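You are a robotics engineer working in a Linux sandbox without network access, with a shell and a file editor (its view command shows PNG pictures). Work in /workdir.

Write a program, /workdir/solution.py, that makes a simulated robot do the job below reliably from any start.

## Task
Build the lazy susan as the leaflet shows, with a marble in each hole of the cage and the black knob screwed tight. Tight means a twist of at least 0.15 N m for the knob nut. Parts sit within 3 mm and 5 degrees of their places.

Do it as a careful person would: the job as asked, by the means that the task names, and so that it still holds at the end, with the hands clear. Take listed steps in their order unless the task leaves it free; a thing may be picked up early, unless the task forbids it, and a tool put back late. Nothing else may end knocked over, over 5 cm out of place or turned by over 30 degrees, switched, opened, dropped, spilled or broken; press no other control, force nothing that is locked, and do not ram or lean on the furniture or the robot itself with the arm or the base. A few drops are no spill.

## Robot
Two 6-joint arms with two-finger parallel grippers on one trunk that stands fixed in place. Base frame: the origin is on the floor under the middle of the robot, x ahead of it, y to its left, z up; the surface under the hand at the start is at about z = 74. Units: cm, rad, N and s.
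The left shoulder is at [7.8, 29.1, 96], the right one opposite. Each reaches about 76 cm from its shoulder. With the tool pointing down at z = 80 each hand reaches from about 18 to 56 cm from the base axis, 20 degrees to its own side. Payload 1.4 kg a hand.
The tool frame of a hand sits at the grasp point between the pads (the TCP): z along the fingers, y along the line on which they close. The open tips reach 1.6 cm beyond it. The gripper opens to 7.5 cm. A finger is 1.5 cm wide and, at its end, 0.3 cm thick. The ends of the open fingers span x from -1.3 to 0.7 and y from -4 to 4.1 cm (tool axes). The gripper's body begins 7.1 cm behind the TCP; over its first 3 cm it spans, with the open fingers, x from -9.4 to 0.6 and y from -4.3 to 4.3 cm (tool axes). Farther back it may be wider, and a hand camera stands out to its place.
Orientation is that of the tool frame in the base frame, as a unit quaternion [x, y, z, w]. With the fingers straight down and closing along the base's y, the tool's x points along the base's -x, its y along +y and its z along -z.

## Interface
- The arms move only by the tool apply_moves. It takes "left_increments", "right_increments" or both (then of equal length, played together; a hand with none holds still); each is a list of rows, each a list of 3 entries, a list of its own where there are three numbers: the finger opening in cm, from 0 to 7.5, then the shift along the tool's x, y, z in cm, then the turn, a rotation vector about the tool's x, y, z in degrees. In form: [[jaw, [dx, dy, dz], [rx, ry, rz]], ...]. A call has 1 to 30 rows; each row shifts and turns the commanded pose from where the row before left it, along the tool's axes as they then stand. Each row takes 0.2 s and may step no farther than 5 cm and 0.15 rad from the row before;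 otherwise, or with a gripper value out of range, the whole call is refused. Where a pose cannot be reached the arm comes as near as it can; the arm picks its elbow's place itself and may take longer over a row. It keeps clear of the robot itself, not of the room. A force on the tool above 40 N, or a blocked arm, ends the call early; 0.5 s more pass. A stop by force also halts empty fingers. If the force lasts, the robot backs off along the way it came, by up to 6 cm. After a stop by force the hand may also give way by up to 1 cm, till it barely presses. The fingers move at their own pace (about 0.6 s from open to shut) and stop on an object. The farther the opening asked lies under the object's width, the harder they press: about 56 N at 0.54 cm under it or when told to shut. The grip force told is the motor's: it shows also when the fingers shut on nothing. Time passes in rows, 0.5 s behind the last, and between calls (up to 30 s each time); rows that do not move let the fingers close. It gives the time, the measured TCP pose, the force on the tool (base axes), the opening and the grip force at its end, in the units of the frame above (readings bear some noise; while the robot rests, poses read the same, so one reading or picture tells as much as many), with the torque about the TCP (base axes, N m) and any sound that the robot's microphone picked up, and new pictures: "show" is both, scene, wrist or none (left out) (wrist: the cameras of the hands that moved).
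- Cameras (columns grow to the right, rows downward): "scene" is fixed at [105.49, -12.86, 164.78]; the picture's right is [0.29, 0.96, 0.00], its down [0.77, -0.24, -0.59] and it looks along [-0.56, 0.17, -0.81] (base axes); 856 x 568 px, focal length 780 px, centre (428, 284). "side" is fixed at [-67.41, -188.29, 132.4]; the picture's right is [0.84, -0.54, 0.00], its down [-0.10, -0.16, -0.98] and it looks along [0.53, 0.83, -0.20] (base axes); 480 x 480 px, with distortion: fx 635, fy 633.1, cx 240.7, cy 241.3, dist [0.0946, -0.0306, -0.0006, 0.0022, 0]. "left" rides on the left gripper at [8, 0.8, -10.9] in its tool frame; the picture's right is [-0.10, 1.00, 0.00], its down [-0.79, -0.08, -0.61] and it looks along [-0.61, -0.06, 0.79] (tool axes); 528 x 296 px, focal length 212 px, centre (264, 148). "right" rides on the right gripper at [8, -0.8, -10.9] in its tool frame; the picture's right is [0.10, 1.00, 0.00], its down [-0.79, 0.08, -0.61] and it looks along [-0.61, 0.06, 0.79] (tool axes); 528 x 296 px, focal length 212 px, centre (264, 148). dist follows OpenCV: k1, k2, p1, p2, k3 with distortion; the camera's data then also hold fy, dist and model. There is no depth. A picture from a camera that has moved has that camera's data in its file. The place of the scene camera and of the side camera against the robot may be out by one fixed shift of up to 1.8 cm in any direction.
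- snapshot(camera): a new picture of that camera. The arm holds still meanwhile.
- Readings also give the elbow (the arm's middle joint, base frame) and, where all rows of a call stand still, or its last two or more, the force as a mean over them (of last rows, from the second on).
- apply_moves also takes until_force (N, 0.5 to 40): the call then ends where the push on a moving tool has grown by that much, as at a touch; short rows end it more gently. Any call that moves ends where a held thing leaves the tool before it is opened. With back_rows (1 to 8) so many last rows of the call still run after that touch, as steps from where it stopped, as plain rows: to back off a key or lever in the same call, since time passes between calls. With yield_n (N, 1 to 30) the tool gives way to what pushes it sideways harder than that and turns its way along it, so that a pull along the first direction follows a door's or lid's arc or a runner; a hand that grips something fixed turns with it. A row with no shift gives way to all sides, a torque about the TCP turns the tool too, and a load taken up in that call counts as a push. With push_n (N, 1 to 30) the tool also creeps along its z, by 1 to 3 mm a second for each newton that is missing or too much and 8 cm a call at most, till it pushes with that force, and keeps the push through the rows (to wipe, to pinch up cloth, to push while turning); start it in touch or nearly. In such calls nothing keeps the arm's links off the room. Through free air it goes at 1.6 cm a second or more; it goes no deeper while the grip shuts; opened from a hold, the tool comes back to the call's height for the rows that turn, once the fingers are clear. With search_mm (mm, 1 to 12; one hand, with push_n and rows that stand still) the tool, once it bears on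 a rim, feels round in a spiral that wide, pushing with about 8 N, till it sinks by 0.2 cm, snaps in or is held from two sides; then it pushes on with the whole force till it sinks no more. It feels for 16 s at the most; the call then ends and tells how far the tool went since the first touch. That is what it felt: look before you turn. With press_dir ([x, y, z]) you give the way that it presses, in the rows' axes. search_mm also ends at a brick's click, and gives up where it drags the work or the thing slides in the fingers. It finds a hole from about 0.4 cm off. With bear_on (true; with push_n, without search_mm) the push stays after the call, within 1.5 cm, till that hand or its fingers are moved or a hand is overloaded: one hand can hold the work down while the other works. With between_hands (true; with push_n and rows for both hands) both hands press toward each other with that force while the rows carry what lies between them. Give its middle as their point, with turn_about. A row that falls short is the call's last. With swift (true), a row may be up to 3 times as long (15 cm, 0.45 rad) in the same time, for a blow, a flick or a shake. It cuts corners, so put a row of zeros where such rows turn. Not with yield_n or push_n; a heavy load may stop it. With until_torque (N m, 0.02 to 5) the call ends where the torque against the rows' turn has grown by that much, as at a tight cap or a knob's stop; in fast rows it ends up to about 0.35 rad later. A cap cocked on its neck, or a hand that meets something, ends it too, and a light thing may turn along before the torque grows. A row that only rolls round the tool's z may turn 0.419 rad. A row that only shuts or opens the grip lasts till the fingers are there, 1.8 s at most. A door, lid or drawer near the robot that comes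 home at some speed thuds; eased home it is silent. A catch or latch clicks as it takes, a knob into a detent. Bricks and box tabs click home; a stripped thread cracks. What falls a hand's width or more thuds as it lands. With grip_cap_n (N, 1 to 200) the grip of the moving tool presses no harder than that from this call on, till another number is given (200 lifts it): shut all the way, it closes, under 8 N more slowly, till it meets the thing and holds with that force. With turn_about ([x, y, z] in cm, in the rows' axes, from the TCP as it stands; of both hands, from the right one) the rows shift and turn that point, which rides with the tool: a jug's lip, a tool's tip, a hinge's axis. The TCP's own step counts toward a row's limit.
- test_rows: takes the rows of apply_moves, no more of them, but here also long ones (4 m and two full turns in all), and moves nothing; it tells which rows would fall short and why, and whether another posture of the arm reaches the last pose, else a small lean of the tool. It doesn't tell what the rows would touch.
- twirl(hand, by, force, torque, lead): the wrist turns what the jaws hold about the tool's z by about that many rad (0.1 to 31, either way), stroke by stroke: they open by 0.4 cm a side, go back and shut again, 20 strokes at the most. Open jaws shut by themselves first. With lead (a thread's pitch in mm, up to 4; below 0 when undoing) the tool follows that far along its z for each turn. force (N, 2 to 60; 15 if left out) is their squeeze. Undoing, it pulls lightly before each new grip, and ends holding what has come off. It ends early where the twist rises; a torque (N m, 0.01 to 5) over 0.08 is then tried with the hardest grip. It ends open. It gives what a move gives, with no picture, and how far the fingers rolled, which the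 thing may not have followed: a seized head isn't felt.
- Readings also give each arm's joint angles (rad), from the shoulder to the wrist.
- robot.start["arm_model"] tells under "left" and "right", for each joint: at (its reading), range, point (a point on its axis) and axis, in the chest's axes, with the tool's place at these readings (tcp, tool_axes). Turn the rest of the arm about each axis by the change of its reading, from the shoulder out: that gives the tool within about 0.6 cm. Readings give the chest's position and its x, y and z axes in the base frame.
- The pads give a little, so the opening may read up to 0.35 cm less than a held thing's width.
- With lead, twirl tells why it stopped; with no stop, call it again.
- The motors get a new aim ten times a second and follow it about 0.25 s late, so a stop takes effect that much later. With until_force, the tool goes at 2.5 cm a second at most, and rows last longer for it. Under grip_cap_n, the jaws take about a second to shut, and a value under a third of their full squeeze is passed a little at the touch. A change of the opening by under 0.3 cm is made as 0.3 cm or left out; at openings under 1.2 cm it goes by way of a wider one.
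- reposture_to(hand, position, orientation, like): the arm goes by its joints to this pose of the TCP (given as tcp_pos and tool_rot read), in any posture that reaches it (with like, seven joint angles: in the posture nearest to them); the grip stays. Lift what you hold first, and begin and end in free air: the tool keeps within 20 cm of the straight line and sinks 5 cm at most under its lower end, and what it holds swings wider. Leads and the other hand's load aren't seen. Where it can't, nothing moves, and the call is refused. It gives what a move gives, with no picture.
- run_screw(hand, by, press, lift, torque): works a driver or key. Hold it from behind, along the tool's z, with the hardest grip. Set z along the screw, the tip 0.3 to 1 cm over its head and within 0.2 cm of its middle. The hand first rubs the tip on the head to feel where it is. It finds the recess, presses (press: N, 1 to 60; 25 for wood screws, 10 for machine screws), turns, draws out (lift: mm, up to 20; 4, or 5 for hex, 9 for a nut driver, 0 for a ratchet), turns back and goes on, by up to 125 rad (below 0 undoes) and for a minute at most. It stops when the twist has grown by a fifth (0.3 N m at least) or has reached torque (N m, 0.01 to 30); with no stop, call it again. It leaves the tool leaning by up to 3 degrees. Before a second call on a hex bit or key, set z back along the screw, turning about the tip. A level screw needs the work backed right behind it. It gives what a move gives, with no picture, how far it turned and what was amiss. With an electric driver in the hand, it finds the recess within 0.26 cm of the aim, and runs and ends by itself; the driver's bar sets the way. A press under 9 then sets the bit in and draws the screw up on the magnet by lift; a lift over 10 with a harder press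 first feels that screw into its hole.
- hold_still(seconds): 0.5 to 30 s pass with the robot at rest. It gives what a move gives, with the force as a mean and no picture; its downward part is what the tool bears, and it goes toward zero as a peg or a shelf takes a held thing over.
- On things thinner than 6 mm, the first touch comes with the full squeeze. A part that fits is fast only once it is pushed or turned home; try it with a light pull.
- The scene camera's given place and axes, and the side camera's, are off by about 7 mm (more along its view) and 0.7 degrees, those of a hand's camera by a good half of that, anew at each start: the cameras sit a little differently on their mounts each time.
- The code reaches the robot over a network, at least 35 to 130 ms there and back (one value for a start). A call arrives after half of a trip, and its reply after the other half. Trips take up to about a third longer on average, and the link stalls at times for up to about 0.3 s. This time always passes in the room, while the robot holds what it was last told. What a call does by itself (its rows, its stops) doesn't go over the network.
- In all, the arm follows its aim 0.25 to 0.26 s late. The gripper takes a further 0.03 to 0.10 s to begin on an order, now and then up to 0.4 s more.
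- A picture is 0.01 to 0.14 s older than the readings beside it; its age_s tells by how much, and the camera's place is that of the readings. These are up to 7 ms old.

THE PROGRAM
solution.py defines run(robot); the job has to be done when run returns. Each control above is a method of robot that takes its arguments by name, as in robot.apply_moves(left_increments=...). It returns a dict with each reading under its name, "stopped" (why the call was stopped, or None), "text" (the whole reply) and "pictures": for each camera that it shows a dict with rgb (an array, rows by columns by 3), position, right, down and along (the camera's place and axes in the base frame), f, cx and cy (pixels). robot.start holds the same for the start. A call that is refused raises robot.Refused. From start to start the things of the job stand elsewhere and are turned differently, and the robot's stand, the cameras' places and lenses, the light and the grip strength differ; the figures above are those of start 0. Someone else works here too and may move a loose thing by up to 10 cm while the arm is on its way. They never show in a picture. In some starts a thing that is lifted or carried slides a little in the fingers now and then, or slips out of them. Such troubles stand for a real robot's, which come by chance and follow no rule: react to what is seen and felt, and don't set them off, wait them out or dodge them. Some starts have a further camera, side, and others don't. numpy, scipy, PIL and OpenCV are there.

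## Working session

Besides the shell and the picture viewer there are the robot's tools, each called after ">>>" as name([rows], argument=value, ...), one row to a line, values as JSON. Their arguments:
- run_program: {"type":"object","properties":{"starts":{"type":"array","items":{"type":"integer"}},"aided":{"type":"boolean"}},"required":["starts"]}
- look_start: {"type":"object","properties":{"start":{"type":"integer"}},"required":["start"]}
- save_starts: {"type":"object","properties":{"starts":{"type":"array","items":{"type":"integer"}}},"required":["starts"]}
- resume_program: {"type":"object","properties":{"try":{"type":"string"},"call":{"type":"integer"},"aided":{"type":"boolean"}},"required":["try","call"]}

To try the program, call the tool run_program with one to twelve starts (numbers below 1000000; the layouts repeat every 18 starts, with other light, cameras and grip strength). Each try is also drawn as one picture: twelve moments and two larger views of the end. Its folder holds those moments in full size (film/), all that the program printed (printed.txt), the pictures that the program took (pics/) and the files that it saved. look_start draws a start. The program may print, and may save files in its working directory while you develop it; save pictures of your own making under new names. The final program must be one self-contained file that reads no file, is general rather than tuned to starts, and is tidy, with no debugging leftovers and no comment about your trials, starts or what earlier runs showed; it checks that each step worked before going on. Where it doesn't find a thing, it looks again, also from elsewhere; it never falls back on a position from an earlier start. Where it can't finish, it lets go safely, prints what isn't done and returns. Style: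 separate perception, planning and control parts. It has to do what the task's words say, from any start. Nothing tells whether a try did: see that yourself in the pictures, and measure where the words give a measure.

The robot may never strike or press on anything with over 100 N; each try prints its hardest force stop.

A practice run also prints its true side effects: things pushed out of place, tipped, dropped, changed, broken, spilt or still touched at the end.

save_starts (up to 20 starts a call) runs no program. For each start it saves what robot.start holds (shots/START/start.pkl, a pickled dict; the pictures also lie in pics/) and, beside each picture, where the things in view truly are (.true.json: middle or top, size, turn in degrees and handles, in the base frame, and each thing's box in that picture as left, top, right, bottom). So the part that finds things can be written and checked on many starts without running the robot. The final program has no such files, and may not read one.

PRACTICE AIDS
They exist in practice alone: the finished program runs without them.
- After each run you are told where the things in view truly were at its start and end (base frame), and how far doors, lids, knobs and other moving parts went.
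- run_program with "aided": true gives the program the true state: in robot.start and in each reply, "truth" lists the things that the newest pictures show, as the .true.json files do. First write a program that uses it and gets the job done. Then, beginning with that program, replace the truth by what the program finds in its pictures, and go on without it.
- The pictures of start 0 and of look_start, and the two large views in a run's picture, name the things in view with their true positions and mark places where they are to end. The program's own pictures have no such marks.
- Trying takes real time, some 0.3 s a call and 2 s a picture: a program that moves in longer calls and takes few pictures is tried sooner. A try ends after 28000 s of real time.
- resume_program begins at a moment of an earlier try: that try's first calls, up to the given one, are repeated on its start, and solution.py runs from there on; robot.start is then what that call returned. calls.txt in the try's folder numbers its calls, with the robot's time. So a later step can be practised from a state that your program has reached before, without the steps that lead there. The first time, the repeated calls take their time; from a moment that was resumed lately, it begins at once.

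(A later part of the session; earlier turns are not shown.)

View /workdir/v/m7018.png

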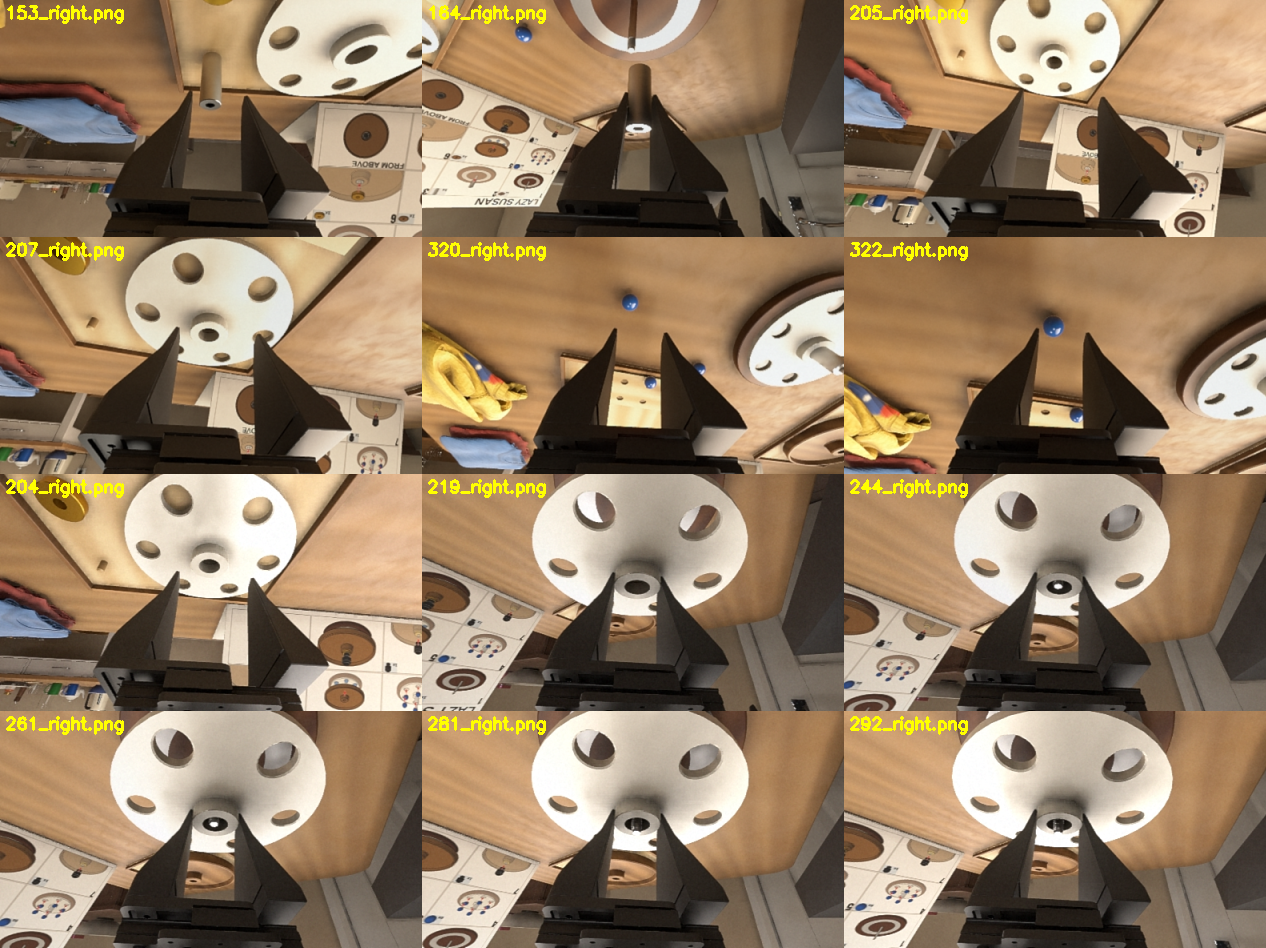

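```bash
cd /workdir && ls && wc -l src/*.py solution.py && head -c 600 solution.py
```

```text
b1.py
b2.py
b3.py
ba.pkl
ba.py
ba2.pkl
ba2.py
ba3.py
bd.py
build.py
cal0.py
cal0_data.py
cand.py
dev.py
dev_last.py
e1.py
e2.py
e3.py
e4.py
e5.py
e6.py
e7.py
e8.py
e9.py
ed.py
ev.sh
fb.py
final_a.py
final_b.py
final_c.py
fitshape.py
fm.py
j1.py
jt.py
kin.py
ld.py
lv.py
ml.pkl
mm.sh
mock.py
mock2.py
mont.py
op.py
op2.py
op3.py
p1.py
p2.py
p3.py
p4.py
peek.py
pics
pj.py
pm.pkl
pm.py
pv.py
pw.py
r20.py
reach_knob.py
rf.py
runs
s.sh
sc.py
shots
show.sh
six.py
sl.py
sol_023_dev.py
solution.py
src
src_025
src_028
src_031
src_036
src_039
src_049
st.py
st10.py
st11.py
st12.py
st13.py
st14.py
st15.py
st2.py
st3.py
st4.py
st5.py
st6.py
st7.py
st8.py
st9.py
start0
t1.py
t2.py
t3.py
t4.py
t5.py
t6.py
t7.py
t8.py
t9.py
t_lib.py
t_ml.py
t_slide.py
te.py
tl.py
tp.py
ts.py
ts2.py
ts3.py
ts4.py
ts5.py
ts6.py
ts7.py
v
vis.py
w1.py
w2.py
w3.py
w4.py
w5.py
w6.py
watch.pkl
watch_rows.pkl
wb.pkl
wb.py
x2.py
x_catch.py
x_drop.py
x_five.py
x_rim.py
x_short.py
x_skew.py
x_true.py
xlib.py
z1.py
z2.py
   110 src/a_geometry.py
   239 src/b_parts.py
   154 src/c_arm.py
   340 src/d_perception.py
   218 src/e_planning.py
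   197 src/f_control.py
   712 src/g_job.py
  2054 solution.py
  4024 total
"""Builds the lazy susan: base, bush, cage, six marbles, top, washer, knob nut.

Lengths are in cm and angles in rad. A pose is a 4 x 4 matrix in the base frame.
The sections are: geometry, part models, arm model, perception, planning, control, the job.
"""
from collections import namedtuple
from copy import copy
from itertools import islice

import cv2
import numpy as np
from scipy.spatial.transform import Rotation

# ---------------------------------------------------------------- geometry

DEG = np.pi / 180
ALONG_X, ALONG_Y, UP = np.eye(3)


def unit(v):
    return v / np.maximum(np.linalg.
```

>>> run_program(starts=[7016,7018,7019], aided=true)

```text
start 7016: the program ran to its end; ended at 1512 s after 939 calls; force stops 0; side effects: none; picture: runs/052_start7016/film.png
truly, at the start (base frame, cm): turntable base middle [54.3, -11.7, 78.8], turned -1.0 degrees; bush middle [65.5, -47.0, 77.3], turned -90.0 degrees; marble cage middle [62.0, -35.0, 75.6], turned -90.0 degrees; marble middle [39.4, -28.2, 75.1], turned -153.0 degrees; marble middle [48.7, -28.9, 76.2], turned 113.0 degrees; marble middle [32.5, -38.9, 75.1], turned -158.0 degrees; marble middle [39.6, -33.0, 75.1], turned 42.0 degrees; marble middle [48.2, -34.0, 76.2], turned -144.0 degrees; marble middle [32.4, -43.8, 75.1], turned -68.0 degrees; turntable top middle [52.5, 13.8, 76.2], turned -87.0 degrees; thick washer middle [58.0, -47.0, 75.0], turned -90.0 degrees; knob nut middle [47.4, -44.9, 76.6], turned -88.0 degrees; marble tray middle [56.5, -38.5, 75.0], turned -90.0 degrees; turntable tray middle [52.5, 13.8, 74.7], turned -87.0 degrees
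truly, at the end (base frame, cm): turntable base middle [28.6, -4.0, 78.8], turned 0.0 degrees; bush middle [28.6, -3.9, 78.7], turned -83.0 degrees; marble cage middle [28.7, -3.9, 77.0], turned -40.0 degrees; marble middle [29.6, 2.3, 77.1], turned 156.0 degrees; marble middle [34.4, -1.8, 77.1], turned -137.0 degrees; marble middle [27.5, -10.0, 77.1], turned -128.0 degrees; marble middle [33.5, -7.8, 77.1], turned 178.0 degrees; marble middle [24.0, 0.2, 77.1], turned -68.0 degrees; marble middle [22.8, -5.9, 77.1], turned -3.0 degrees; turntable top middle [28.6, -3.9, 79.8], turned -130.0 degrees; thick washer middle [28.6, -3.9, 81.9], turned -28.0 degrees; knob nut middle [28.6, -4.0, 84.4], turned -82.0 degrees; marble tray middle [56.5, -38.5, 75.0], turned -90.0 degrees; turntable tray middle [52.5, 13.8, 74.7], turned -87.0 degrees
Trying again: the knob slipped out of the fingers.
Trying again: the knob slipped out of the fingers.
The lazy susan is built.

start 7018: the program ran to its end; ended at 943 s after 566 calls; force stops 0; side effects: none; picture: runs/052_start7018/film.png
truly, at the start (base frame, cm): turntable base middle [58.1, 5.6, 78.8], turned -168.0 degrees; bush middle [65.5, -32.0, 77.3], turned -90.0 degrees; marble cage middle [62.0, -20.0, 75.6], turned -90.0 degrees; marble middle [47.3, -5.1, 75.1], turned 142.0 degrees; marble middle [43.7, -20.2, 76.2], turned 94.0 degrees; marble middle [51.0, -29.5, 75.7], turned 66.0 degrees; marble middle [39.7, -12.5, 75.1], turned 52.0 degrees; marble middle [46.3, -15.6, 76.2], turned -49.0 degrees; marble middle [31.1, -26.6, 75.1], turned 113.0 degrees; turntable top middle [54.6, 32.5, 76.2], turned -90.0 degrees; thick washer middle [58.0, -32.0, 75.0], turned -90.0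 degrees; knob nut middle [49.1, -34.0, 76.6], turned 90.0 degrees; yellow t-shirt middle [51.7, -53.7, 76.3], its own corners (two of the hem, then the upper outer ends) [[53.7, -62.5, 74.2], [59.6, -55.5, 75.5], [60.5, -48.1, 75.1], [41.6, -57.1, 74.1]], the middle of its top edge [55.0, -42.9, 75.4], 24% lying open; marble tray middle [56.5, -23.5, 75.0], turned -90.0 degrees; turntable tray middle [54.6, 32.5, 74.7], turned -90.0 degrees
truly, at the end (base frame, cm): turntable base middle [30.9, -0.1, 78.8], turned -169.0 degrees; bush middle [30.9, 0.0, 78.7], turned -36.0 degrees; marble cage middle [31.0, 0.0, 77.0], turned -42.0 degrees; marble middle [47.0, -1.4, 75.1], turned -140.0 degrees; marble middle [46.7, -19.1, 75.9], turned 63.0 degrees; marble middle [51.4, -29.2, 75.7], turned 71.0 degrees; marble middle [39.7, -12.5, 75.1], turned 52.0 degrees; marble middle [46.7, -14.3, 75.9], turned -34.0 degrees; marble middle [32.8, -21.6, 75.1], turned 170.0 degrees; turntable top middle [54.6, 32.5, 76.2], turned -90.0 degrees; thick washer middle [58.8, -31.4, 75.0], turned -90.0 degrees; knob nut middle [50.0, -33.3, 76.6], turned 91.0 degrees; turntable tray middle [54.6, 32.5, 74.7], turned -90.0 degrees; yellow t-shirt middle [51.7, -53.7, 76.3], its own corners (two of the hem, then the upper outer ends) [[53.7, -62.5, 74.2], [59.6, -55.5, 75.5], [60.5, -48.1, 75.1], [41.6, -57.1, 74.1]], the middle of its top edge [55.0, -42.9, 75.4], 24% lying open; marble tray middle [57.5, -22.8, 75.0], turned -90.0 degrees
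Trying again: the fingers didn't close on the cage.
Trying again: the fingers didn't close on the cage.
Trying again: the fingers didn't close on the cage.
Trying again: the fingers didn't close on the marble.
Trying again: the fingers didn't close on the marble.
Trying again: the fingers didn't close on the marble.
Trying again: the fingers didn't close on the marble.
Trying again: the fingers didn't close on the marble.
Trying again: the fingers didn't close on the marble.
Trying again: the fingers didn't close on the marble.
Trying again: the fingers didn't close on the marble.
Trying again: the fingers didn't close on the marble.
Trying again: the fingers didn't close on the marble.
Trying again: the fingers didn't close on the marble.
Trying again: the fingers didn't close on the marble.
Trying again: the fingers didn't close on the marble.
Trying again: the fingers didn't close on the marble.
Trying again: the fingers didn't close on the marble.
Trying again: the fingers didn't close on the marble.
Stopped: 16 attempts weren't enough. Not done: a marble in each hole, the top on all six marbles, the washer on the bolt, the knob screwed tight.

start 7019: the program ran to its end; ended at 1345 s after 801 calls; force stops 0; side effects: none; picture: runs/052_start7019/film.png
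truly, at the start (base frame, cm): turntable base middle [49.8, -3.1, 78.8], turned 39.0 degrees; bush middle [65.5, -42.0, 77.3], turned -90.0 degrees; marble cage middle [62.0, -30.0, 75.6], turned -90.0 degrees; marble middle [50.5, -25.0, 75.9], turned 180.0 degrees; marble middle [50.5, -29.8, 75.9], turned 180.0 degrees; marble middle [50.3, -37.9, 75.7], turned -91.0 degrees; marble middle [45.7, -25.0, 75.9], turned 180.0 degrees; marble middle [45.7, -29.8, 75.9], turned 180.0 degrees; marble middle [45.9, -41.4, 75.7], turned -11.0 degrees; turntable top middle [54.6, 27.4, 76.2], turned -81.0 degrees; thick washer middle [58.0, -42.0, 75.0], turned -90.0 degrees; knob nut middle [39.8, -36.9, 76.0], turned 120.0 degrees; yellow t-shirt middle [51.7, -63.7, 76.3], its own corners (two of the hem, then the upper outer ends) [[53.7, -72.5, 74.2], [59.6, -65.5, 75.5], [60.5, -58.1, 75.1], [41.6, -67.1, 74.1]], the middle of its top edge [55.0, -52.9, 75.4], 24% lying open; marble tray middle [56.5, -33.5, 75.0], turned -90.0 degrees; turntable tray middle [54.6, 27.4, 74.7], turned -81.0 degrees
truly, at the end (base frame, cm): turntable base middle [32.4, 1.0, 78.8], turned 40.0 degrees; bush middle [32.4, 1.0, 78.7], turned -31.0 degrees; marble cage middle [32.4, 1.1, 77.1], turned -38.0 degrees; marble middle [33.2, 7.2, 77.1], turned -158.0 degrees; marble middle [27.5, 4.9, 77.1], turned -118.0 degrees; marble middle [31.5, -5.1, 77.1], turned -6.0 degrees; marble middle [38.1, 3.4, 77.1], turned -172.0 degrees; marble middle [37.3, -2.7, 77.1], turned -136.0 degrees; marble middle [26.7, -1.2, 77.1], turned 37.0 degrees; turntable top middle [32.3, 1.1, 79.8], turned -126.0 degrees; thick washer middle [32.4, 1.0, 81.9], turned -22.0 degrees; knob nut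 middle [32.4, 1.0, 84.4], turned -66.0 degrees; marble tray middle [56.5, -33.5, 75.0], turned -90.0 degrees; turntable tray middle [54.6, 27.4, 74.7], turned -81.0 degrees; yellow t-shirt middle [51.7, -63.7, 76.3], its own corners (two of the hem, then the upper outer ends) [[53.7, -72.5, 74.2], [59.6, -65.5, 75.5], [60.5, -58.1, 75.1], [41.6, -67.1, 74.1]], the middle of its top edge [55.0, -52.9, 75.4], 24% lying open
Trying again: the washer slipped out of the fingers.
The lazy susan is built.
```

```bash
cd /workdir && cat s.sh && ls runs/052_start7018 | head && head -60 runs/052_start7018/say.txt | cut -c1-260
```

```text
#!/bin/bash
# s.sh run from to [width] : log lines of calls from..to
f=$(ls -d /workdir/runs/$1* | head -1)/say.txt
awk -v a=$2 -v b=$3 '{c=substr($2,2)+0; if (c>=a && c<=b) print}' $f | grep -v 'EXTRA\|LOOK' | sed -E 's/ +/ /g; s/\[ /[/g; s/ \]/]/g; s/<(attempt|repeat|fill_cage|add_marble|run|add)//g; s/^ ?[0-9.]+ //' | cut -c1-${4:-170}
calls.txt
film
film.png
log.pkl
pics
printed.txt
say.txt
solution.py
   1.2 c1  . r open<place_base<run n 3 p [ 27.22 -44.57  96.12] yt -1 1 lag [0.01 0.   0.  ] F [ 0.1 -0.8  0.3] Tz -0.01 w 7.49 
   4.2 c2  . r travel<rest<place_base n 12 p [ 27.08 -33.25  96.99] yt 61 22 lag [ 0.09 -0.23 -0.01] F [ 2.8 -1.6  0.3] Tz -0.02 w 7.49 
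   5.4 c3  . l open<place_base<run n 3 p [ 30.22  14.19 102.48] yt -0 1 lag [0. 0. 0.] F [ 0.3 -0.6 -0.2] Tz -0.01 w 7.49 
   8.5 c4  . l travel<rest<place_base n 12 p [27.17 33.16 97.02] yt -61 22 lag [0.17 0.18 0.02] F [1.5 0.5 1.3] Tz 0.04 w 7.49 
  12.2 c5  . r travel<survey<candidates n 15 p [ 26.28 -40.55  94.91] yt -27 1 lag [ 0.09  0.04 -0.1 ] F [-3.2  2.6 -2.2] Tz 0.07 w 7.49 
  12.9 c6  . r look<look<survey n 1 p [ 26.28 -40.55  94.91] yt -27 1 lag [ 0.09  0.04 -0.1 ] F [-4.   2.4 -1.7] Tz 0.03 w 7.49 
  12.9 c6 LOOK 0 right survey<candidates<move_base
  16.4 c7  . r travel<survey<candidates n 9 p [ 42.1  -44.57  95.1 ] yt -22 4 lag [ 0.07  0.1  -0.  ] F [-8.8  3.1 -2.5] Tz 0.06 w 7.49 
  17.2 c8  . r look<look<survey n 1 p [ 42.09 -44.57  95.11] yt -22 4 lag [0.06 0.1  0.01] F [-7.3  3.7 -2.9] Tz 0.0 w 7.49 
  17.2 c8 LOOK 1 right survey<candidates<move_base
  22.2 c9  . r travel<survey<candidates n 14 p [ 41.26 -13.4   95.01] yt 24 4 lag [0.   0.24 0.02] F [-5.7 -3.3 -2.8] Tz -0.05 w 7.49 
  23.0 c10  . r look<look<survey n 1 p [ 41.27 -13.4   95.  ] yt 24 4 lag [0.01 0.24 0.01] F [-3.3 -2.2 -0.4] Tz -0.08 w 7.49 
  23.0 c10 LOOK 2 right survey<candidates<move_base
  23.0 c10 FIT 2 scan base [55.95  6.65 77.15] sup 0.83 sd [0.08 0.07 0.1 ] err [-2.18  0.99  3.15] tilt 0/0.8  1.7s
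  27.1 c11  . r travel<survey<candidates n 9 p [ 25.4  -18.02  95.  ] yt 32 1 lag [-0.06  0.06  0.01] F [4.8 1.8 0.8] Tz -0.07 w 7.49 
  27.8 c12  . r look<look<survey n 1 p [ 25.4  -18.02  95.  ] yt 32 1 lag [-0.06  0.06  0.01] F [3.7 1.9 1.2] Tz -0.04 w 7.49 
  27.8 c12 LOOK 3 right survey<candidates<move_base
  27.8 c12 FIT 3 scan base [57.91  9.26 75.41] sup 1.00 sd [0.29 0.26 0.33] err [-0.08  3.6   1.4 ] tilt 0/1.5  0.9s
  31.2 c13  . r travel<rest<work_with n 9 p [ 27.02 -33.18  96.93] yt 61 22 lag [-0.04 -0.1  -0.06] F [-3.1  1.4 -2.3] Tz -0.05 w 7.49 
  34.5 c14  . l travel<calibrate<move_base n 13 p [48.82 13.14 94.93] yt -23 16 lag [ 0.12 -0.16  0.13] F [-8.1  3.4 -2.3] Tz -0.05 w 7.49 
  35.3 c15  . l look<look<calibrate n 1 p [48.8  13.14 94.96] yt -23 16 lag [ 0.1  -0.16  0.16] F [-8.8  3.4 -3.1] Tz -0.04 w 7.49 
  35.3 c15 LOOK 4 left calibrate<move_base<repeat
  35.3 c15 FIT 4 find_again base [58.34  5.39 73.71] sup 0.98 sd [0.04 0.02 0.06] err [ 0.33 -0.12 -0.29] tilt 0/1.6  0.4s
  38.2 c16  . l travel<calibrate<move_base n 9 p [46.3   3.26 94.12] yt 16 21 lag [ 0.02 -0.21  0.18] F [-8.   6.6 -3.2] Tz -0.05 w 7.49 
  39.0 c17  . l look<look<calibrate n 1 p [46.3   3.26 94.12] yt 16 21 lag [ 0.02 -0.21  0.18] F [-7.8  6.2 -2.7] Tz -0.07 w 7.49 
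  39.0 c17 LOOK 5 left calibrate<move_base<repeat
  39.0 c17 FIT 5 find_again base [59.18  6.38 74.21] sup 0.96 sd [0.04 0.01 0.05] err [1.03 0.84 0.21] tilt 0/1.0  0.0s
  41.5 c18  . l travel<calibrate<move_base n 9 p [52.5  19.72 90.27] yt 7 15 lag [-0.15  0.13  0.06] F [-5.3  1.4 -0.7] Tz 0.05 w 7.49 
  42.2 c19  . l look<look<calibrate n 1 p [52.5  19.71 90.28] yt 7 15 lag [-0.15  0.12  0.07] F [-4.7  1.8 -0.7] Tz 0.04 w 7.49 
  42.2 c19 LOOK 6 left calibrate<move_base<repeat
  42.2 c19 FIT 6 find_again base [58.73  5.79 73.98] sup 0.97 sd [0.02 0.02 0.03] err [ 0.63  0.17 -0.02] tilt 0/0.3  0.0s
  44.7 c20  . l travel<calibrate<move_base n 9 p [53.24 13.1  90.5 ] yt -15 25 lag [0.24 0.1  0.13] F [-10.5   2.1  -2.1] Tz 0.06 w 7.49 
  45.5 c21  . l look<look<calibrate n 1 p [53.24 13.1  90.5 ] yt -15 25 lag [0.24 0.1  0.13] F [-11.8   2.3  -2.1] Tz 0.07 w 7.49 
  45.5 c21 LOOK 7 left calibrate<move_base<repeat
  45.5 c21 FIT 7 find_again base [58.84  5.5  73.88] sup 0.99 sd [0.02 0.02 0.04] err [ 0.74 -0.1  -0.12] tilt 0/0.1  0.0s
  47.6 c22  . l travel<calibrate<move_base n 7 p [46.46 11.5  88.18] yt -25 34 lag [-0.25 -0.05 -0.27] F [ 7.2 -2.9  0.1] Tz -0.01 w 7.49 
  48.3 c23  . l look<look<calibrate n 1 p [46.49 11.5  88.19] yt -25 34 lag [-0.22 -0.05 -0.26] F [ 5.2 -2.4 -0.5] Tz -0.01 w 7.49 
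  48.3 c23 LOOK 8 left calibrate<move_base<repeat
  48.3 c23 FIT 8 find_again base [59.15  5.47 74.47] sup 0.86 sd [0.04 0.02 0.03] err [ 1.03 -0.1   0.47] tilt 0/0.5  0.0s
  50.4 c24  . l travel<calibrate<move_base n 7 p [49.92  6.14 91.09] yt -34 26 lag [ 0.07 -0.2   0.05] F [-8.8  6.6 -2.3] Tz 0.0 w 7.49 
  51.2 c25  . l look<look<calibrate n 1 p [49.88  6.12 91.11] yt -34 26 lag [ 0.03 -0.23  0.06] F [-8.7  6.  -2.2] Tz -0.01 w 7.49 
  51.2 c25 LOOK 9 left calibrate<move_base<repeat
  51.2 c25 FIT 9 find_again base [58.65  5.67 73.86] sup 0.95 sd [0.03 0.01 0.04] err [ 0.56  0.09 -0.14] tilt 0/0.3  0.0s
  53.7 c26  . l travel<calibrate<move_base n 9 p [43.78  4.66 89.25] yt -55 15 lag [ 0.13 -0.06 -0.22] F [ 7.1 -5.4 -0.3] Tz 0.02 w 7.49 
  54.4 c27  . l look<look<calibrate n 1 p [43.78  4.66 89.25] yt -55 15 lag [ 0.13 -0.06 -0.22] F [ 7.4 -5.6 -0.6] Tz 0.06 w 7.49 
  54.4 c27 LOOK 10 left calibrate<move_base<repeat
  54.4 c27 FIT 10 find_again base [58.78  5.84 74.04] sup 0.96 sd [0.03 0.01 0.03] err [0.71 0.28 0.04] tilt 0/0.5  0.0s
  56.8 c28  . l travel<calibrate<move_base n 8 p [50.92 10.08 92.28] yt -25 19 lag [ 0.18 -0.13  0.13] F [ 3.5 -0.1  1.6] Tz -0.05 w 7.49 
  57.6 c29  . l look<look<calibrate n 1 p [50.91 10.08 92.28] yt -25 19 lag [ 0.17 -0.13  0.13] F [ 2.6 -0.7  1.4] Tz -0.03 w 7.49 
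  57.6 c29 LOOK 11 left calibrate<move_base<repeat
  57.6 c29 FIT 11 find_again base [58.77  5.83 73.97] sup 0.98 sd [0.03 0.01 0.04] err [ 0.67  0.22 -0.03] tilt 0/0.1  0.0s
  60.5 c30  . l travel<look_from<move_base n 11 p [34.33 -4.2  93.97] yt -51 12 lag [ 0.03 -0.27  0.04] F [ 0.2 -0.7  2.1] Tz 0.0 w 7.49 
  61.2 c31  . l look<look<look_from n 1 p [34.33 -4.19 93.96] yt -51 12 lag [ 0.03 -0.26  0.03] F [-0.1 -0.7  1.5] Tz -0.02 w 7.49 
  61.2 c31 LOOK 12 left look_from<move_base<repeat
  64.1 c32  . l travel<look_from<move_base n 11 p [31.69 17.49 93.95] yt -27 11 lag [-0.08  0.1  -0.09] F [ 1.7 -1.6 -1. ] Tz 0.04 w 7.49 
  64.9 c33  . l look<look<look_from n 1 p [31.69 17.48 93.95] yt -27 11 lag [-0.08  0.09 -0.09] F [ 2.4 -0.2 -0.2] Tz 0.05 w 7.49 
  64.9 c33 LOOK 13 left look_from<move_base<repeat
  67.0 c34  . l travel<look_from<move_base n 7 p [26.2   7.81 94.12] yt -49 12 lag [-0.09  0.15 -0.03] F [-3.   3.2 -2.8] Tz 0.01 w 7.49 
  67.7 c35  . l look<look<look_from n 1 p [26.2   7.81 94.12] yt -49 12 lag [-0.09  0.15 -0.03] F [-2.5  2.7 -1.2] Tz 0.01 w 7.49 
  67.7 c35 LOOK 14 left look_from<move_base<repeat
```

```bash
cd /workdir && cat src/c_arm.py src/f_control.py
```

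```text
# ---------------------------------------------------------------- arm model

JOINTS = [0, 1, 3, 4, 5, 6]
# A level thing on the table as a hand's camera saw it. Sightings with one `landmark` share its place.
Sighting = namedtuple("Sighting", "joints reading in_camera covariance landmark")


class ArmModel:
    """One arm's kinematics as its motors tell them, and the learnt errors of those readings."""

    # Joint offsets, give under the arm's weight, camera shift and turn, the foot's shift and turn.
    ERROR_SIGMA = np.r_[np.array([0.5, 1, 1, 3, 3, 3]) * DEG, np.array([0.15, 0.2, 0.5, 1]) * DEG,
                        [0.1] * 3, [0.3 * DEG] * 3, 0.2, 0.2, 0.4, 0.4 * DEG, 0.7 * DEG, 0.2 * DEG]
    LINK_MASSES = np.array([1.4, 1.0, 0.5, 0.9])
    HAND_CORNERS = [[x, side * y, z] for side in (-1, 1)
                    for x, y, z in [(0, 4.5, 0), (1, 7, -7), (-7, 6, -8), (9.5, 0, -10.5)]]

    def __init__(self, start, side, mount):
        model = start["arm_model"][side]
        chest = make_pose(start["chest position"], np.array(start["chest axes"]).T)
        self.home = np.array(model["at"])[JOINTS]
        self.limits = np.array(model["range"])[JOINTS]
        self.points = apply(chest, np.array(model["point"])[JOINTS])
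        self.axes = unit(np.array(model["axis"])[JOINTS] @ chest[:3, :3].T)
        axes = Rotation.from_matrix(np.array(model["tool_axes"]).T).as_matrix()
        self.tool = chest @ make_pose(model["tcp"], axes)
        self.foot = self.points[0]
        self.errors = np.zeros(len(self.ERROR_SIGMA))
        self.covariance = np.diag(self.ERROR_SIGMA ** 2)
        self.mount = mount
        self.sightings = []
        self.origin = np.zeros(3)

    def chain(self, joints):
        """The tool's pose, and each joint's axis and a point on it."""
        turn, shift, axes, points = np.eye(3), np.zeros(3), [], []
        for axis, point, angle in zip(self.axes, self.points, joints - self.home):
            axes.append(turn @ axis)
            points.append(turn @ point + shift)
            turn = turn @ rotation(axis * angle)
            shift = points[-1] - turn @ point
        return make_pose(shift, turn) @ self.tool, np.array(axes), np.array(points)

    @staticmethod
    def jacobian(place, axes, points):
        return np.r_[np.cross(axes, place - points).T, axes.T]

    def solve(self, pose, guess=None):
        """Joint angles for a pose as read, or None where it is out of reach."""
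        if guess is None:
            guess = self.home.copy()
            guess[1:] = 0.4, 1.5, 1.0, 1.57, 0
            swing = heading(pose[:3, 3] - self.foot) - heading(self.points[3] - self.foot)
            guess[0] += swing * self.axes[0, 2]
        joints, weight = guess.copy(), np.array([1, 1, 1, 20, 20, 20])
        for _ in range(30):
            tool, axes, points = self.chain(joints)
            miss = weight * difference(pose, tool)
            if np.linalg.norm(miss) < 2e-3:
                return joints
            slope = weight[:, None] * self.jacobian(tool[:3, 3], axes, points)
            step = np.linalg.solve(slope.T @ slope + 0.05 * np.eye(6), slope.T @ miss)
            joints = np.clip(joints + step / max(1, 2 * abs(step).max()), *self.limits.T)
        return None

    def swing(self, joints, point, shift):
        """The tool's turn when the three big joints alone shift a point that rides on it."""
        _, axes, points = self.chain(joints)
        slope = self.jacobian(point, axes[:3], points[:3])
        return slope[3:] @ np.linalg.solve(slope[:3], shift)

    def weight_moments(self, joints):
        """Roughly the moments (N m) that the arm's weight puts on its joints."""
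        tool, axes, points = self.chain(joints)
        centres = [points[1:3].mean(0), points[2:4].mean(0), points[4], points[5] + 4 * tool[:3, 2]]
        moments = np.zeros(6)
        for joint, first in zip((1, 2, 3, 4), (0, 1, 2, 3)):
            arm = self.LINK_MASSES[first:] @ (centres[first:] - points[joint])
            moments[joint] = axes[joint] @ np.cross(arm, -0.098 * UP)
        return moments

    def correct(self, joints, tool):
        """The camera's true pose for a tool pose as read, and its derivatives by the errors."""
        e, moments = self.errors, self.weight_moments(joints)
        bent, axes, points = self.chain(joints + e[:6] + np.r_[0, e[6:10], 0] * moments)
        foot = moved(make_pose(self.foot), e[16:19] + self.origin, e[19:22]) @ make_pose(-self.foot)
        flange = foot @ bent @ inverse(self.chain(joints)[0]) @ tool
        camera = flange @ moved(self.mount, e[10:13], e[13:16])
        by_joint = self.jacobian(camera[:3, 3], axes, points)
        slope = np.c_[by_joint, (by_joint * moments)[:, 1:5], np.kron(np.eye(2), flange[:3, :3]),
                      lever(camera[:3, 3] - self.foot)]
        return camera, slope

    def true_tool(self, joints, tool):
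        return self.correct(joints, tool)[0] @ inverse(self.mount)

    def as_read(self, pose, guess=None):
        """The reading and the joint angles at which the fingers truly have this pose."""
        tool, joints = pose, guess
        if joints is None:
            joints = self.solve(moved(pose, 6 * unit(self.foot - pose[:3, 3])))
        for _ in range(3):
            if joints is None:
                break
            read = self.chain(joints)[0]
            tool = read @ inverse(self.true_tool(joints, read)) @ pose
            joints = self.solve(tool, joints)
        return tool, joints

    def reaches(self, pose, margin=2.0):
        """Whether the arm gets to this pose with a margin to stretch farther and to turn every joint."""
        joints = self.as_read(moved(pose, margin * self.outward(pose[:3, 3])))[1]
        return joints is not None and (abs(joints[:, None] - self.limits) > 0.05).all()

    def clears_body(self, pose):
        """Whether the hand keeps off the arm's own column and off the beam that carries both arms."""
        corners = apply(pose, self.HAND_CORNERS) - self.foot
        by_beam, by_column = corners[corners[:, 2] < -5.4], corners[corners[:, 2] < 15]
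        return (by_beam[:, 0] > 11).all() and (np.hypot(*by_column.T[:2]) > 7.5).all()

    def outward(self, point):
        return unit((point - self.foot) * [1, 1, 0])

    def bearing(self, point):
        return heading(point - self.foot)

    def learn(self, sighting):
        """Fits the errors so that all sightings so far show their landmarks level, on the table and in one place."""
        self.sightings.append(sighting)
        landmarks = sorted({s.landmark for s in self.sightings})
        count = len(self.errors)
        known = np.diag(np.r_[self.ERROR_SIGMA ** -2, np.full(2 * len(landmarks), 1e-8)])
        for _ in range(3):
            equations = [self.equations(s, np.equal(landmarks, s.landmark)) for s in self.sightings]
            slopes, misses = (np.array(field) for field in zip(*equations))
            pull, trust = -known[:, :count] @ self.errors, np.ones(len(misses))
            for _ in range(4):
                normal = known + np.einsum("k,kia,kib->ab", trust, slopes, slopes)
                step = np.linalg.solve(normal, pull + np.einsum("k,kia,ki->a", trust, slopes, misses))
                trust = 1 / (1 + ((misses - slopes @ step) ** 2).sum(1) / 15)
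            self.errors = self.errors + step[:count]
        self.covariance = np.linalg.inv(normal)[:count, :count]

    def equations(self, sighting, landmark):
        """A sighting's five whitened equations in the errors and the landmarks' places."""
        camera, slope = self.correct(sighting.joints, sighting.reading)
        seen = camera @ sighting.in_camera
        outward = lever(seen[:3, 3] - camera[:3, 3])
        noise = (sighting.covariance + outward @ spread(0.08, 0.08, 0.15 * DEG, 0.15 * DEG) @ outward.T)[:5, :5]
        whiten = np.linalg.inv(np.linalg.cholesky(noise))
        miss = np.r_[TABLE_Z * UP - seen[:3, 3], np.cross(seen[:3, 2], UP)[:2]]
        return whiten @ np.c_[(outward @ slope)[:5], -np.kron(landmark, np.eye(5, 2))], whiten @ miss


# ---------------------------------------------------------------- control

TOUCH_N = 10.0
STIFFNESS = 30.0  # N for each cm that the command lies beyond a touch
OUT_OF_REACH = "out of reach"


def askew(turn):
    """Whether a turn that is missing matters to a round part."""
    return np.linalg.norm(turn * [1, 1, 0.4]) > 1.3 * DEG


class Mishap(Exception):
    """A step went wrong in a way that another attempt may mend."""


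class Hand:
    """Moves one arm to true poses, works its fingers and takes its pictures.

    In `touched` it notes, by name, where each part last was between its fingers.
    """

    def __init__(self, robot, side, touched):
        self.robot, self.side, self.reply, self.touched = robot, side, robot.start, touched
        picture = robot.start["pictures"][side]
        axes = Rotation.from_matrix(np.array([picture["right"], picture["down"], picture["along"]]).T).as_matrix()
        self.given_mount = inverse(self.reading) @ make_pose(picture["position"], axes)
        self.model = ArmModel(robot.start, side, self.given_mount)
        self.mounts = []
        self.aim, self.opening = self.reading, min(self.read("grip_width"), 7.5)
        self.load = self.taken_at = self.stop = None

    def read(self, name):
        return self.reply[f"{self.side}_{name}"]

    @property
    def reading(self):
        return make_pose(self.read("tcp_pos"), Rotation.from_quat(self.read("tool_rot")).as_matrix())

    @property
    def joints(self):
        return np.array(self.read("joint angles"))[JOINTS]

    @property
    def pose(self):
        return self.model.true_tool(self.joints, self.reading)

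    @property
    def push(self):
        """How hard the tool presses down."""
        return self.reply.get(f"{self.side}_mean force", self.read("ft_force"))[2]

    def send(self, aims=(), still=1, step=3.0, **options):
        """Commands these poses, then some still rows; returns why the arm stopped early, if it did."""
        rows = []
        for aim in aims:
            change = difference(aim, self.aim)
            count = int(max(np.linalg.norm(change[:3]) / step, np.linalg.norm(change[3:]) / 0.145)) + 1
            for _ in range(count):
                shift, turn = (change / count).reshape(2, 3)
                axes = self.aim[:3, :3]
                rows.append([self.opening, (shift @ axes).tolist(), (turn @ axes / DEG).tolist()])
                self.aim = moved(self.aim, shift, turn)
        rows += [[self.opening, [0, 0, 0], [0, 0, 0]]] * still
        for first in range(0, len(rows), 30):
            self.reply = self.robot.apply_moves(**{f"{self.side}_increments": rows[first:first + 30]}, **options)
            self.stop = self.reply["stopped"] or (OUT_OF_REACH if OUT_OF_REACH in self.reply["text"] else None)
            if self.stop:
                self.aim = self.reading
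                break
        if self.load:
            shape = self.load.shape
            self.touched[shape.name] = self.pose[:3, 3]
            if self.read("grip_width") < 0.6 * shape.grip.width:
                self.load = None
                raise Mishap(f"the {shape.name} slipped out of the fingers")
        return self.stop

    def follow(self, poses, **options):
        """Goes through true poses, keeping the lead that the command has over the arm."""
        aims, joints = [], self.joints
        for pose in poses:
            reading, joints = self.model.as_read(pose, joints)
            if joints is None:
                raise Mishap(f"a pose is out of the {self.side} arm's reach")
            aims.append(moved(self.aim, *difference(reading, self.reading).reshape(2, 3)))
        return self.send(aims, **options)

    def move(self, goal, **options):
        if self.follow(glide(self.pose, goal), **options) and not self.is_near(goal):
            raise Mishap(f"the {self.side} arm stopped: {self.stop}")

    def travel(self, goal, height=CRUISE_Z):
        """Goes to a pose, or as near as the arm reaches, over everything that is lower than the height."""
        goal = in_reach(self.model, goal)
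        for _ in range(2):
            poses = route(self.model, self.pose, goal, self.read("grip_width"), self.load, height)
            if not self.follow(poses, step=3.2) or self.is_near(goal):
                return
            if self.stop != OUT_OF_REACH:
                break
        raise Mishap(f"the {self.side} arm stopped: {self.stop}")

    def is_near(self, goal):
        """Whether the arm, at the edge of its reach, has got near enough to a pose."""
        return self.stop == OUT_OF_REACH and np.linalg.norm(difference(goal, self.pose)[:3]) < 3

    @property
    def foot(self):
        """The pose that fine moves steer, in the tool frame: that of the held part, or else the tool's own."""
        return self.load.pose if self.load else np.eye(4)

    def miss(self, goal):
        return difference(goal @ self.foot, self.pose @ self.foot)

    def swing(self, shift):
        return self.model.swing(self.joints, (self.reading @ self.foot)[:3, 3], shift)

    def nudge(self, shift, turn=(0, 0, 0), step=1.0):
        return self.send([moved(self.aim @ self.foot, shift, turn) @ inverse(self.foot)], step=step)

    def creep(self, shift):
        """Shifts by the big joints alone: they follow finely, whereas those of the wrist stick and slip."""
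        return self.nudge(shift, self.swing(shift), step=0.5)

    def settle(self, goal, tolerance=0.1):
        """Works off what the soft joints leave between the tool and a goal close by."""
        for _ in range(7):
            shift, turn = self.miss(goal).reshape(2, 3)
            if np.linalg.norm(shift) < tolerance and not askew(turn) or self.push > TOUCH_N:
                break
            if askew(turn - self.swing(shift)):
                self.nudge(0.9 * shift, 0.8 * turn)
            else:
                self.creep(0.9 * shift)

    def advance(self, goal, direction=-UP, step=0.5, force=TOUCH_N, finely=False):
        """Steps along a line to the goal, or till the tool presses with this force; returns the way left."""
        for _ in range(40):
            shift, turn = self.miss(goal).reshape(2, 3)
            left = shift @ direction
            if left < 0.05 or self.push > force or self.stop not in (None, OUT_OF_REACH):
                break
            across, along = 0.6 * (shift - left * direction), min(step, left + 0.03) * direction
            if finely:
                self.creep(across + along)
            else:
                self.nudge(across + along, self.swing(across) + 0.6 * turn * askew(turn), step=0.4)
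        return left

    def ease(self):
        """Takes the push off the tool without lifting it."""
        for _ in range(5):
            if self.push < 5:
                break
            self.nudge(min((self.push - 2) / (1.3 * STIFFNESS), 0.5) * UP)

    def open(self, opening):
        self.load = None
        if opening != self.opening:
            self.opening = opening
            self.send(still=3)

    def shut(self, force):
        """Closes the fingers; returns how wide they stay."""
        self.opening = 0.0
        self.send(still=3, grip_cap_n=force)
        return self.read("grip_width")

    def look(self, learn_mount=False):
        """A view from where the hand is; open fingers in it can tell where the camera sits against them."""
        self.send(show="wrist")
        if not self.load and np.linalg.norm(difference(self.aim, self.reading)[3:]) > 2 * DEG:
            self.aim = self.reading
        picture, opening = self.reply["pictures"][self.side], self.read("grip_width")
        mount = measure_mount(picture, opening, self.given_mount) if learn_mount else None
        if mount is not None:
            self.mounts.append(difference(mount, self.given_mount))
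            self.model.mount = moved(self.given_mount, *np.median(self.mounts, 0).reshape(2, 3))
        camera, slope = self.model.correct(self.joints, self.reading)
        doubt = slope @ self.model.covariance @ slope.T + spread(0.1, 0.1, 0.2 * DEG, 0.2 * DEG)
        return View(picture, camera, doubt, self.pose, opening)

    def look_from(self, poses):
        """Views from each of these poses; None stands for one that is out of reach."""
        views = []
        for pose in poses:
            if pose is not None:
                self.travel(pose)
                views.append(self.look())
        return views

    def carried(self):
        """What the fingers hold, in the base frame."""
        return [self.load._replace(pose=self.pose @ self.load.pose)] if self.load else []
```

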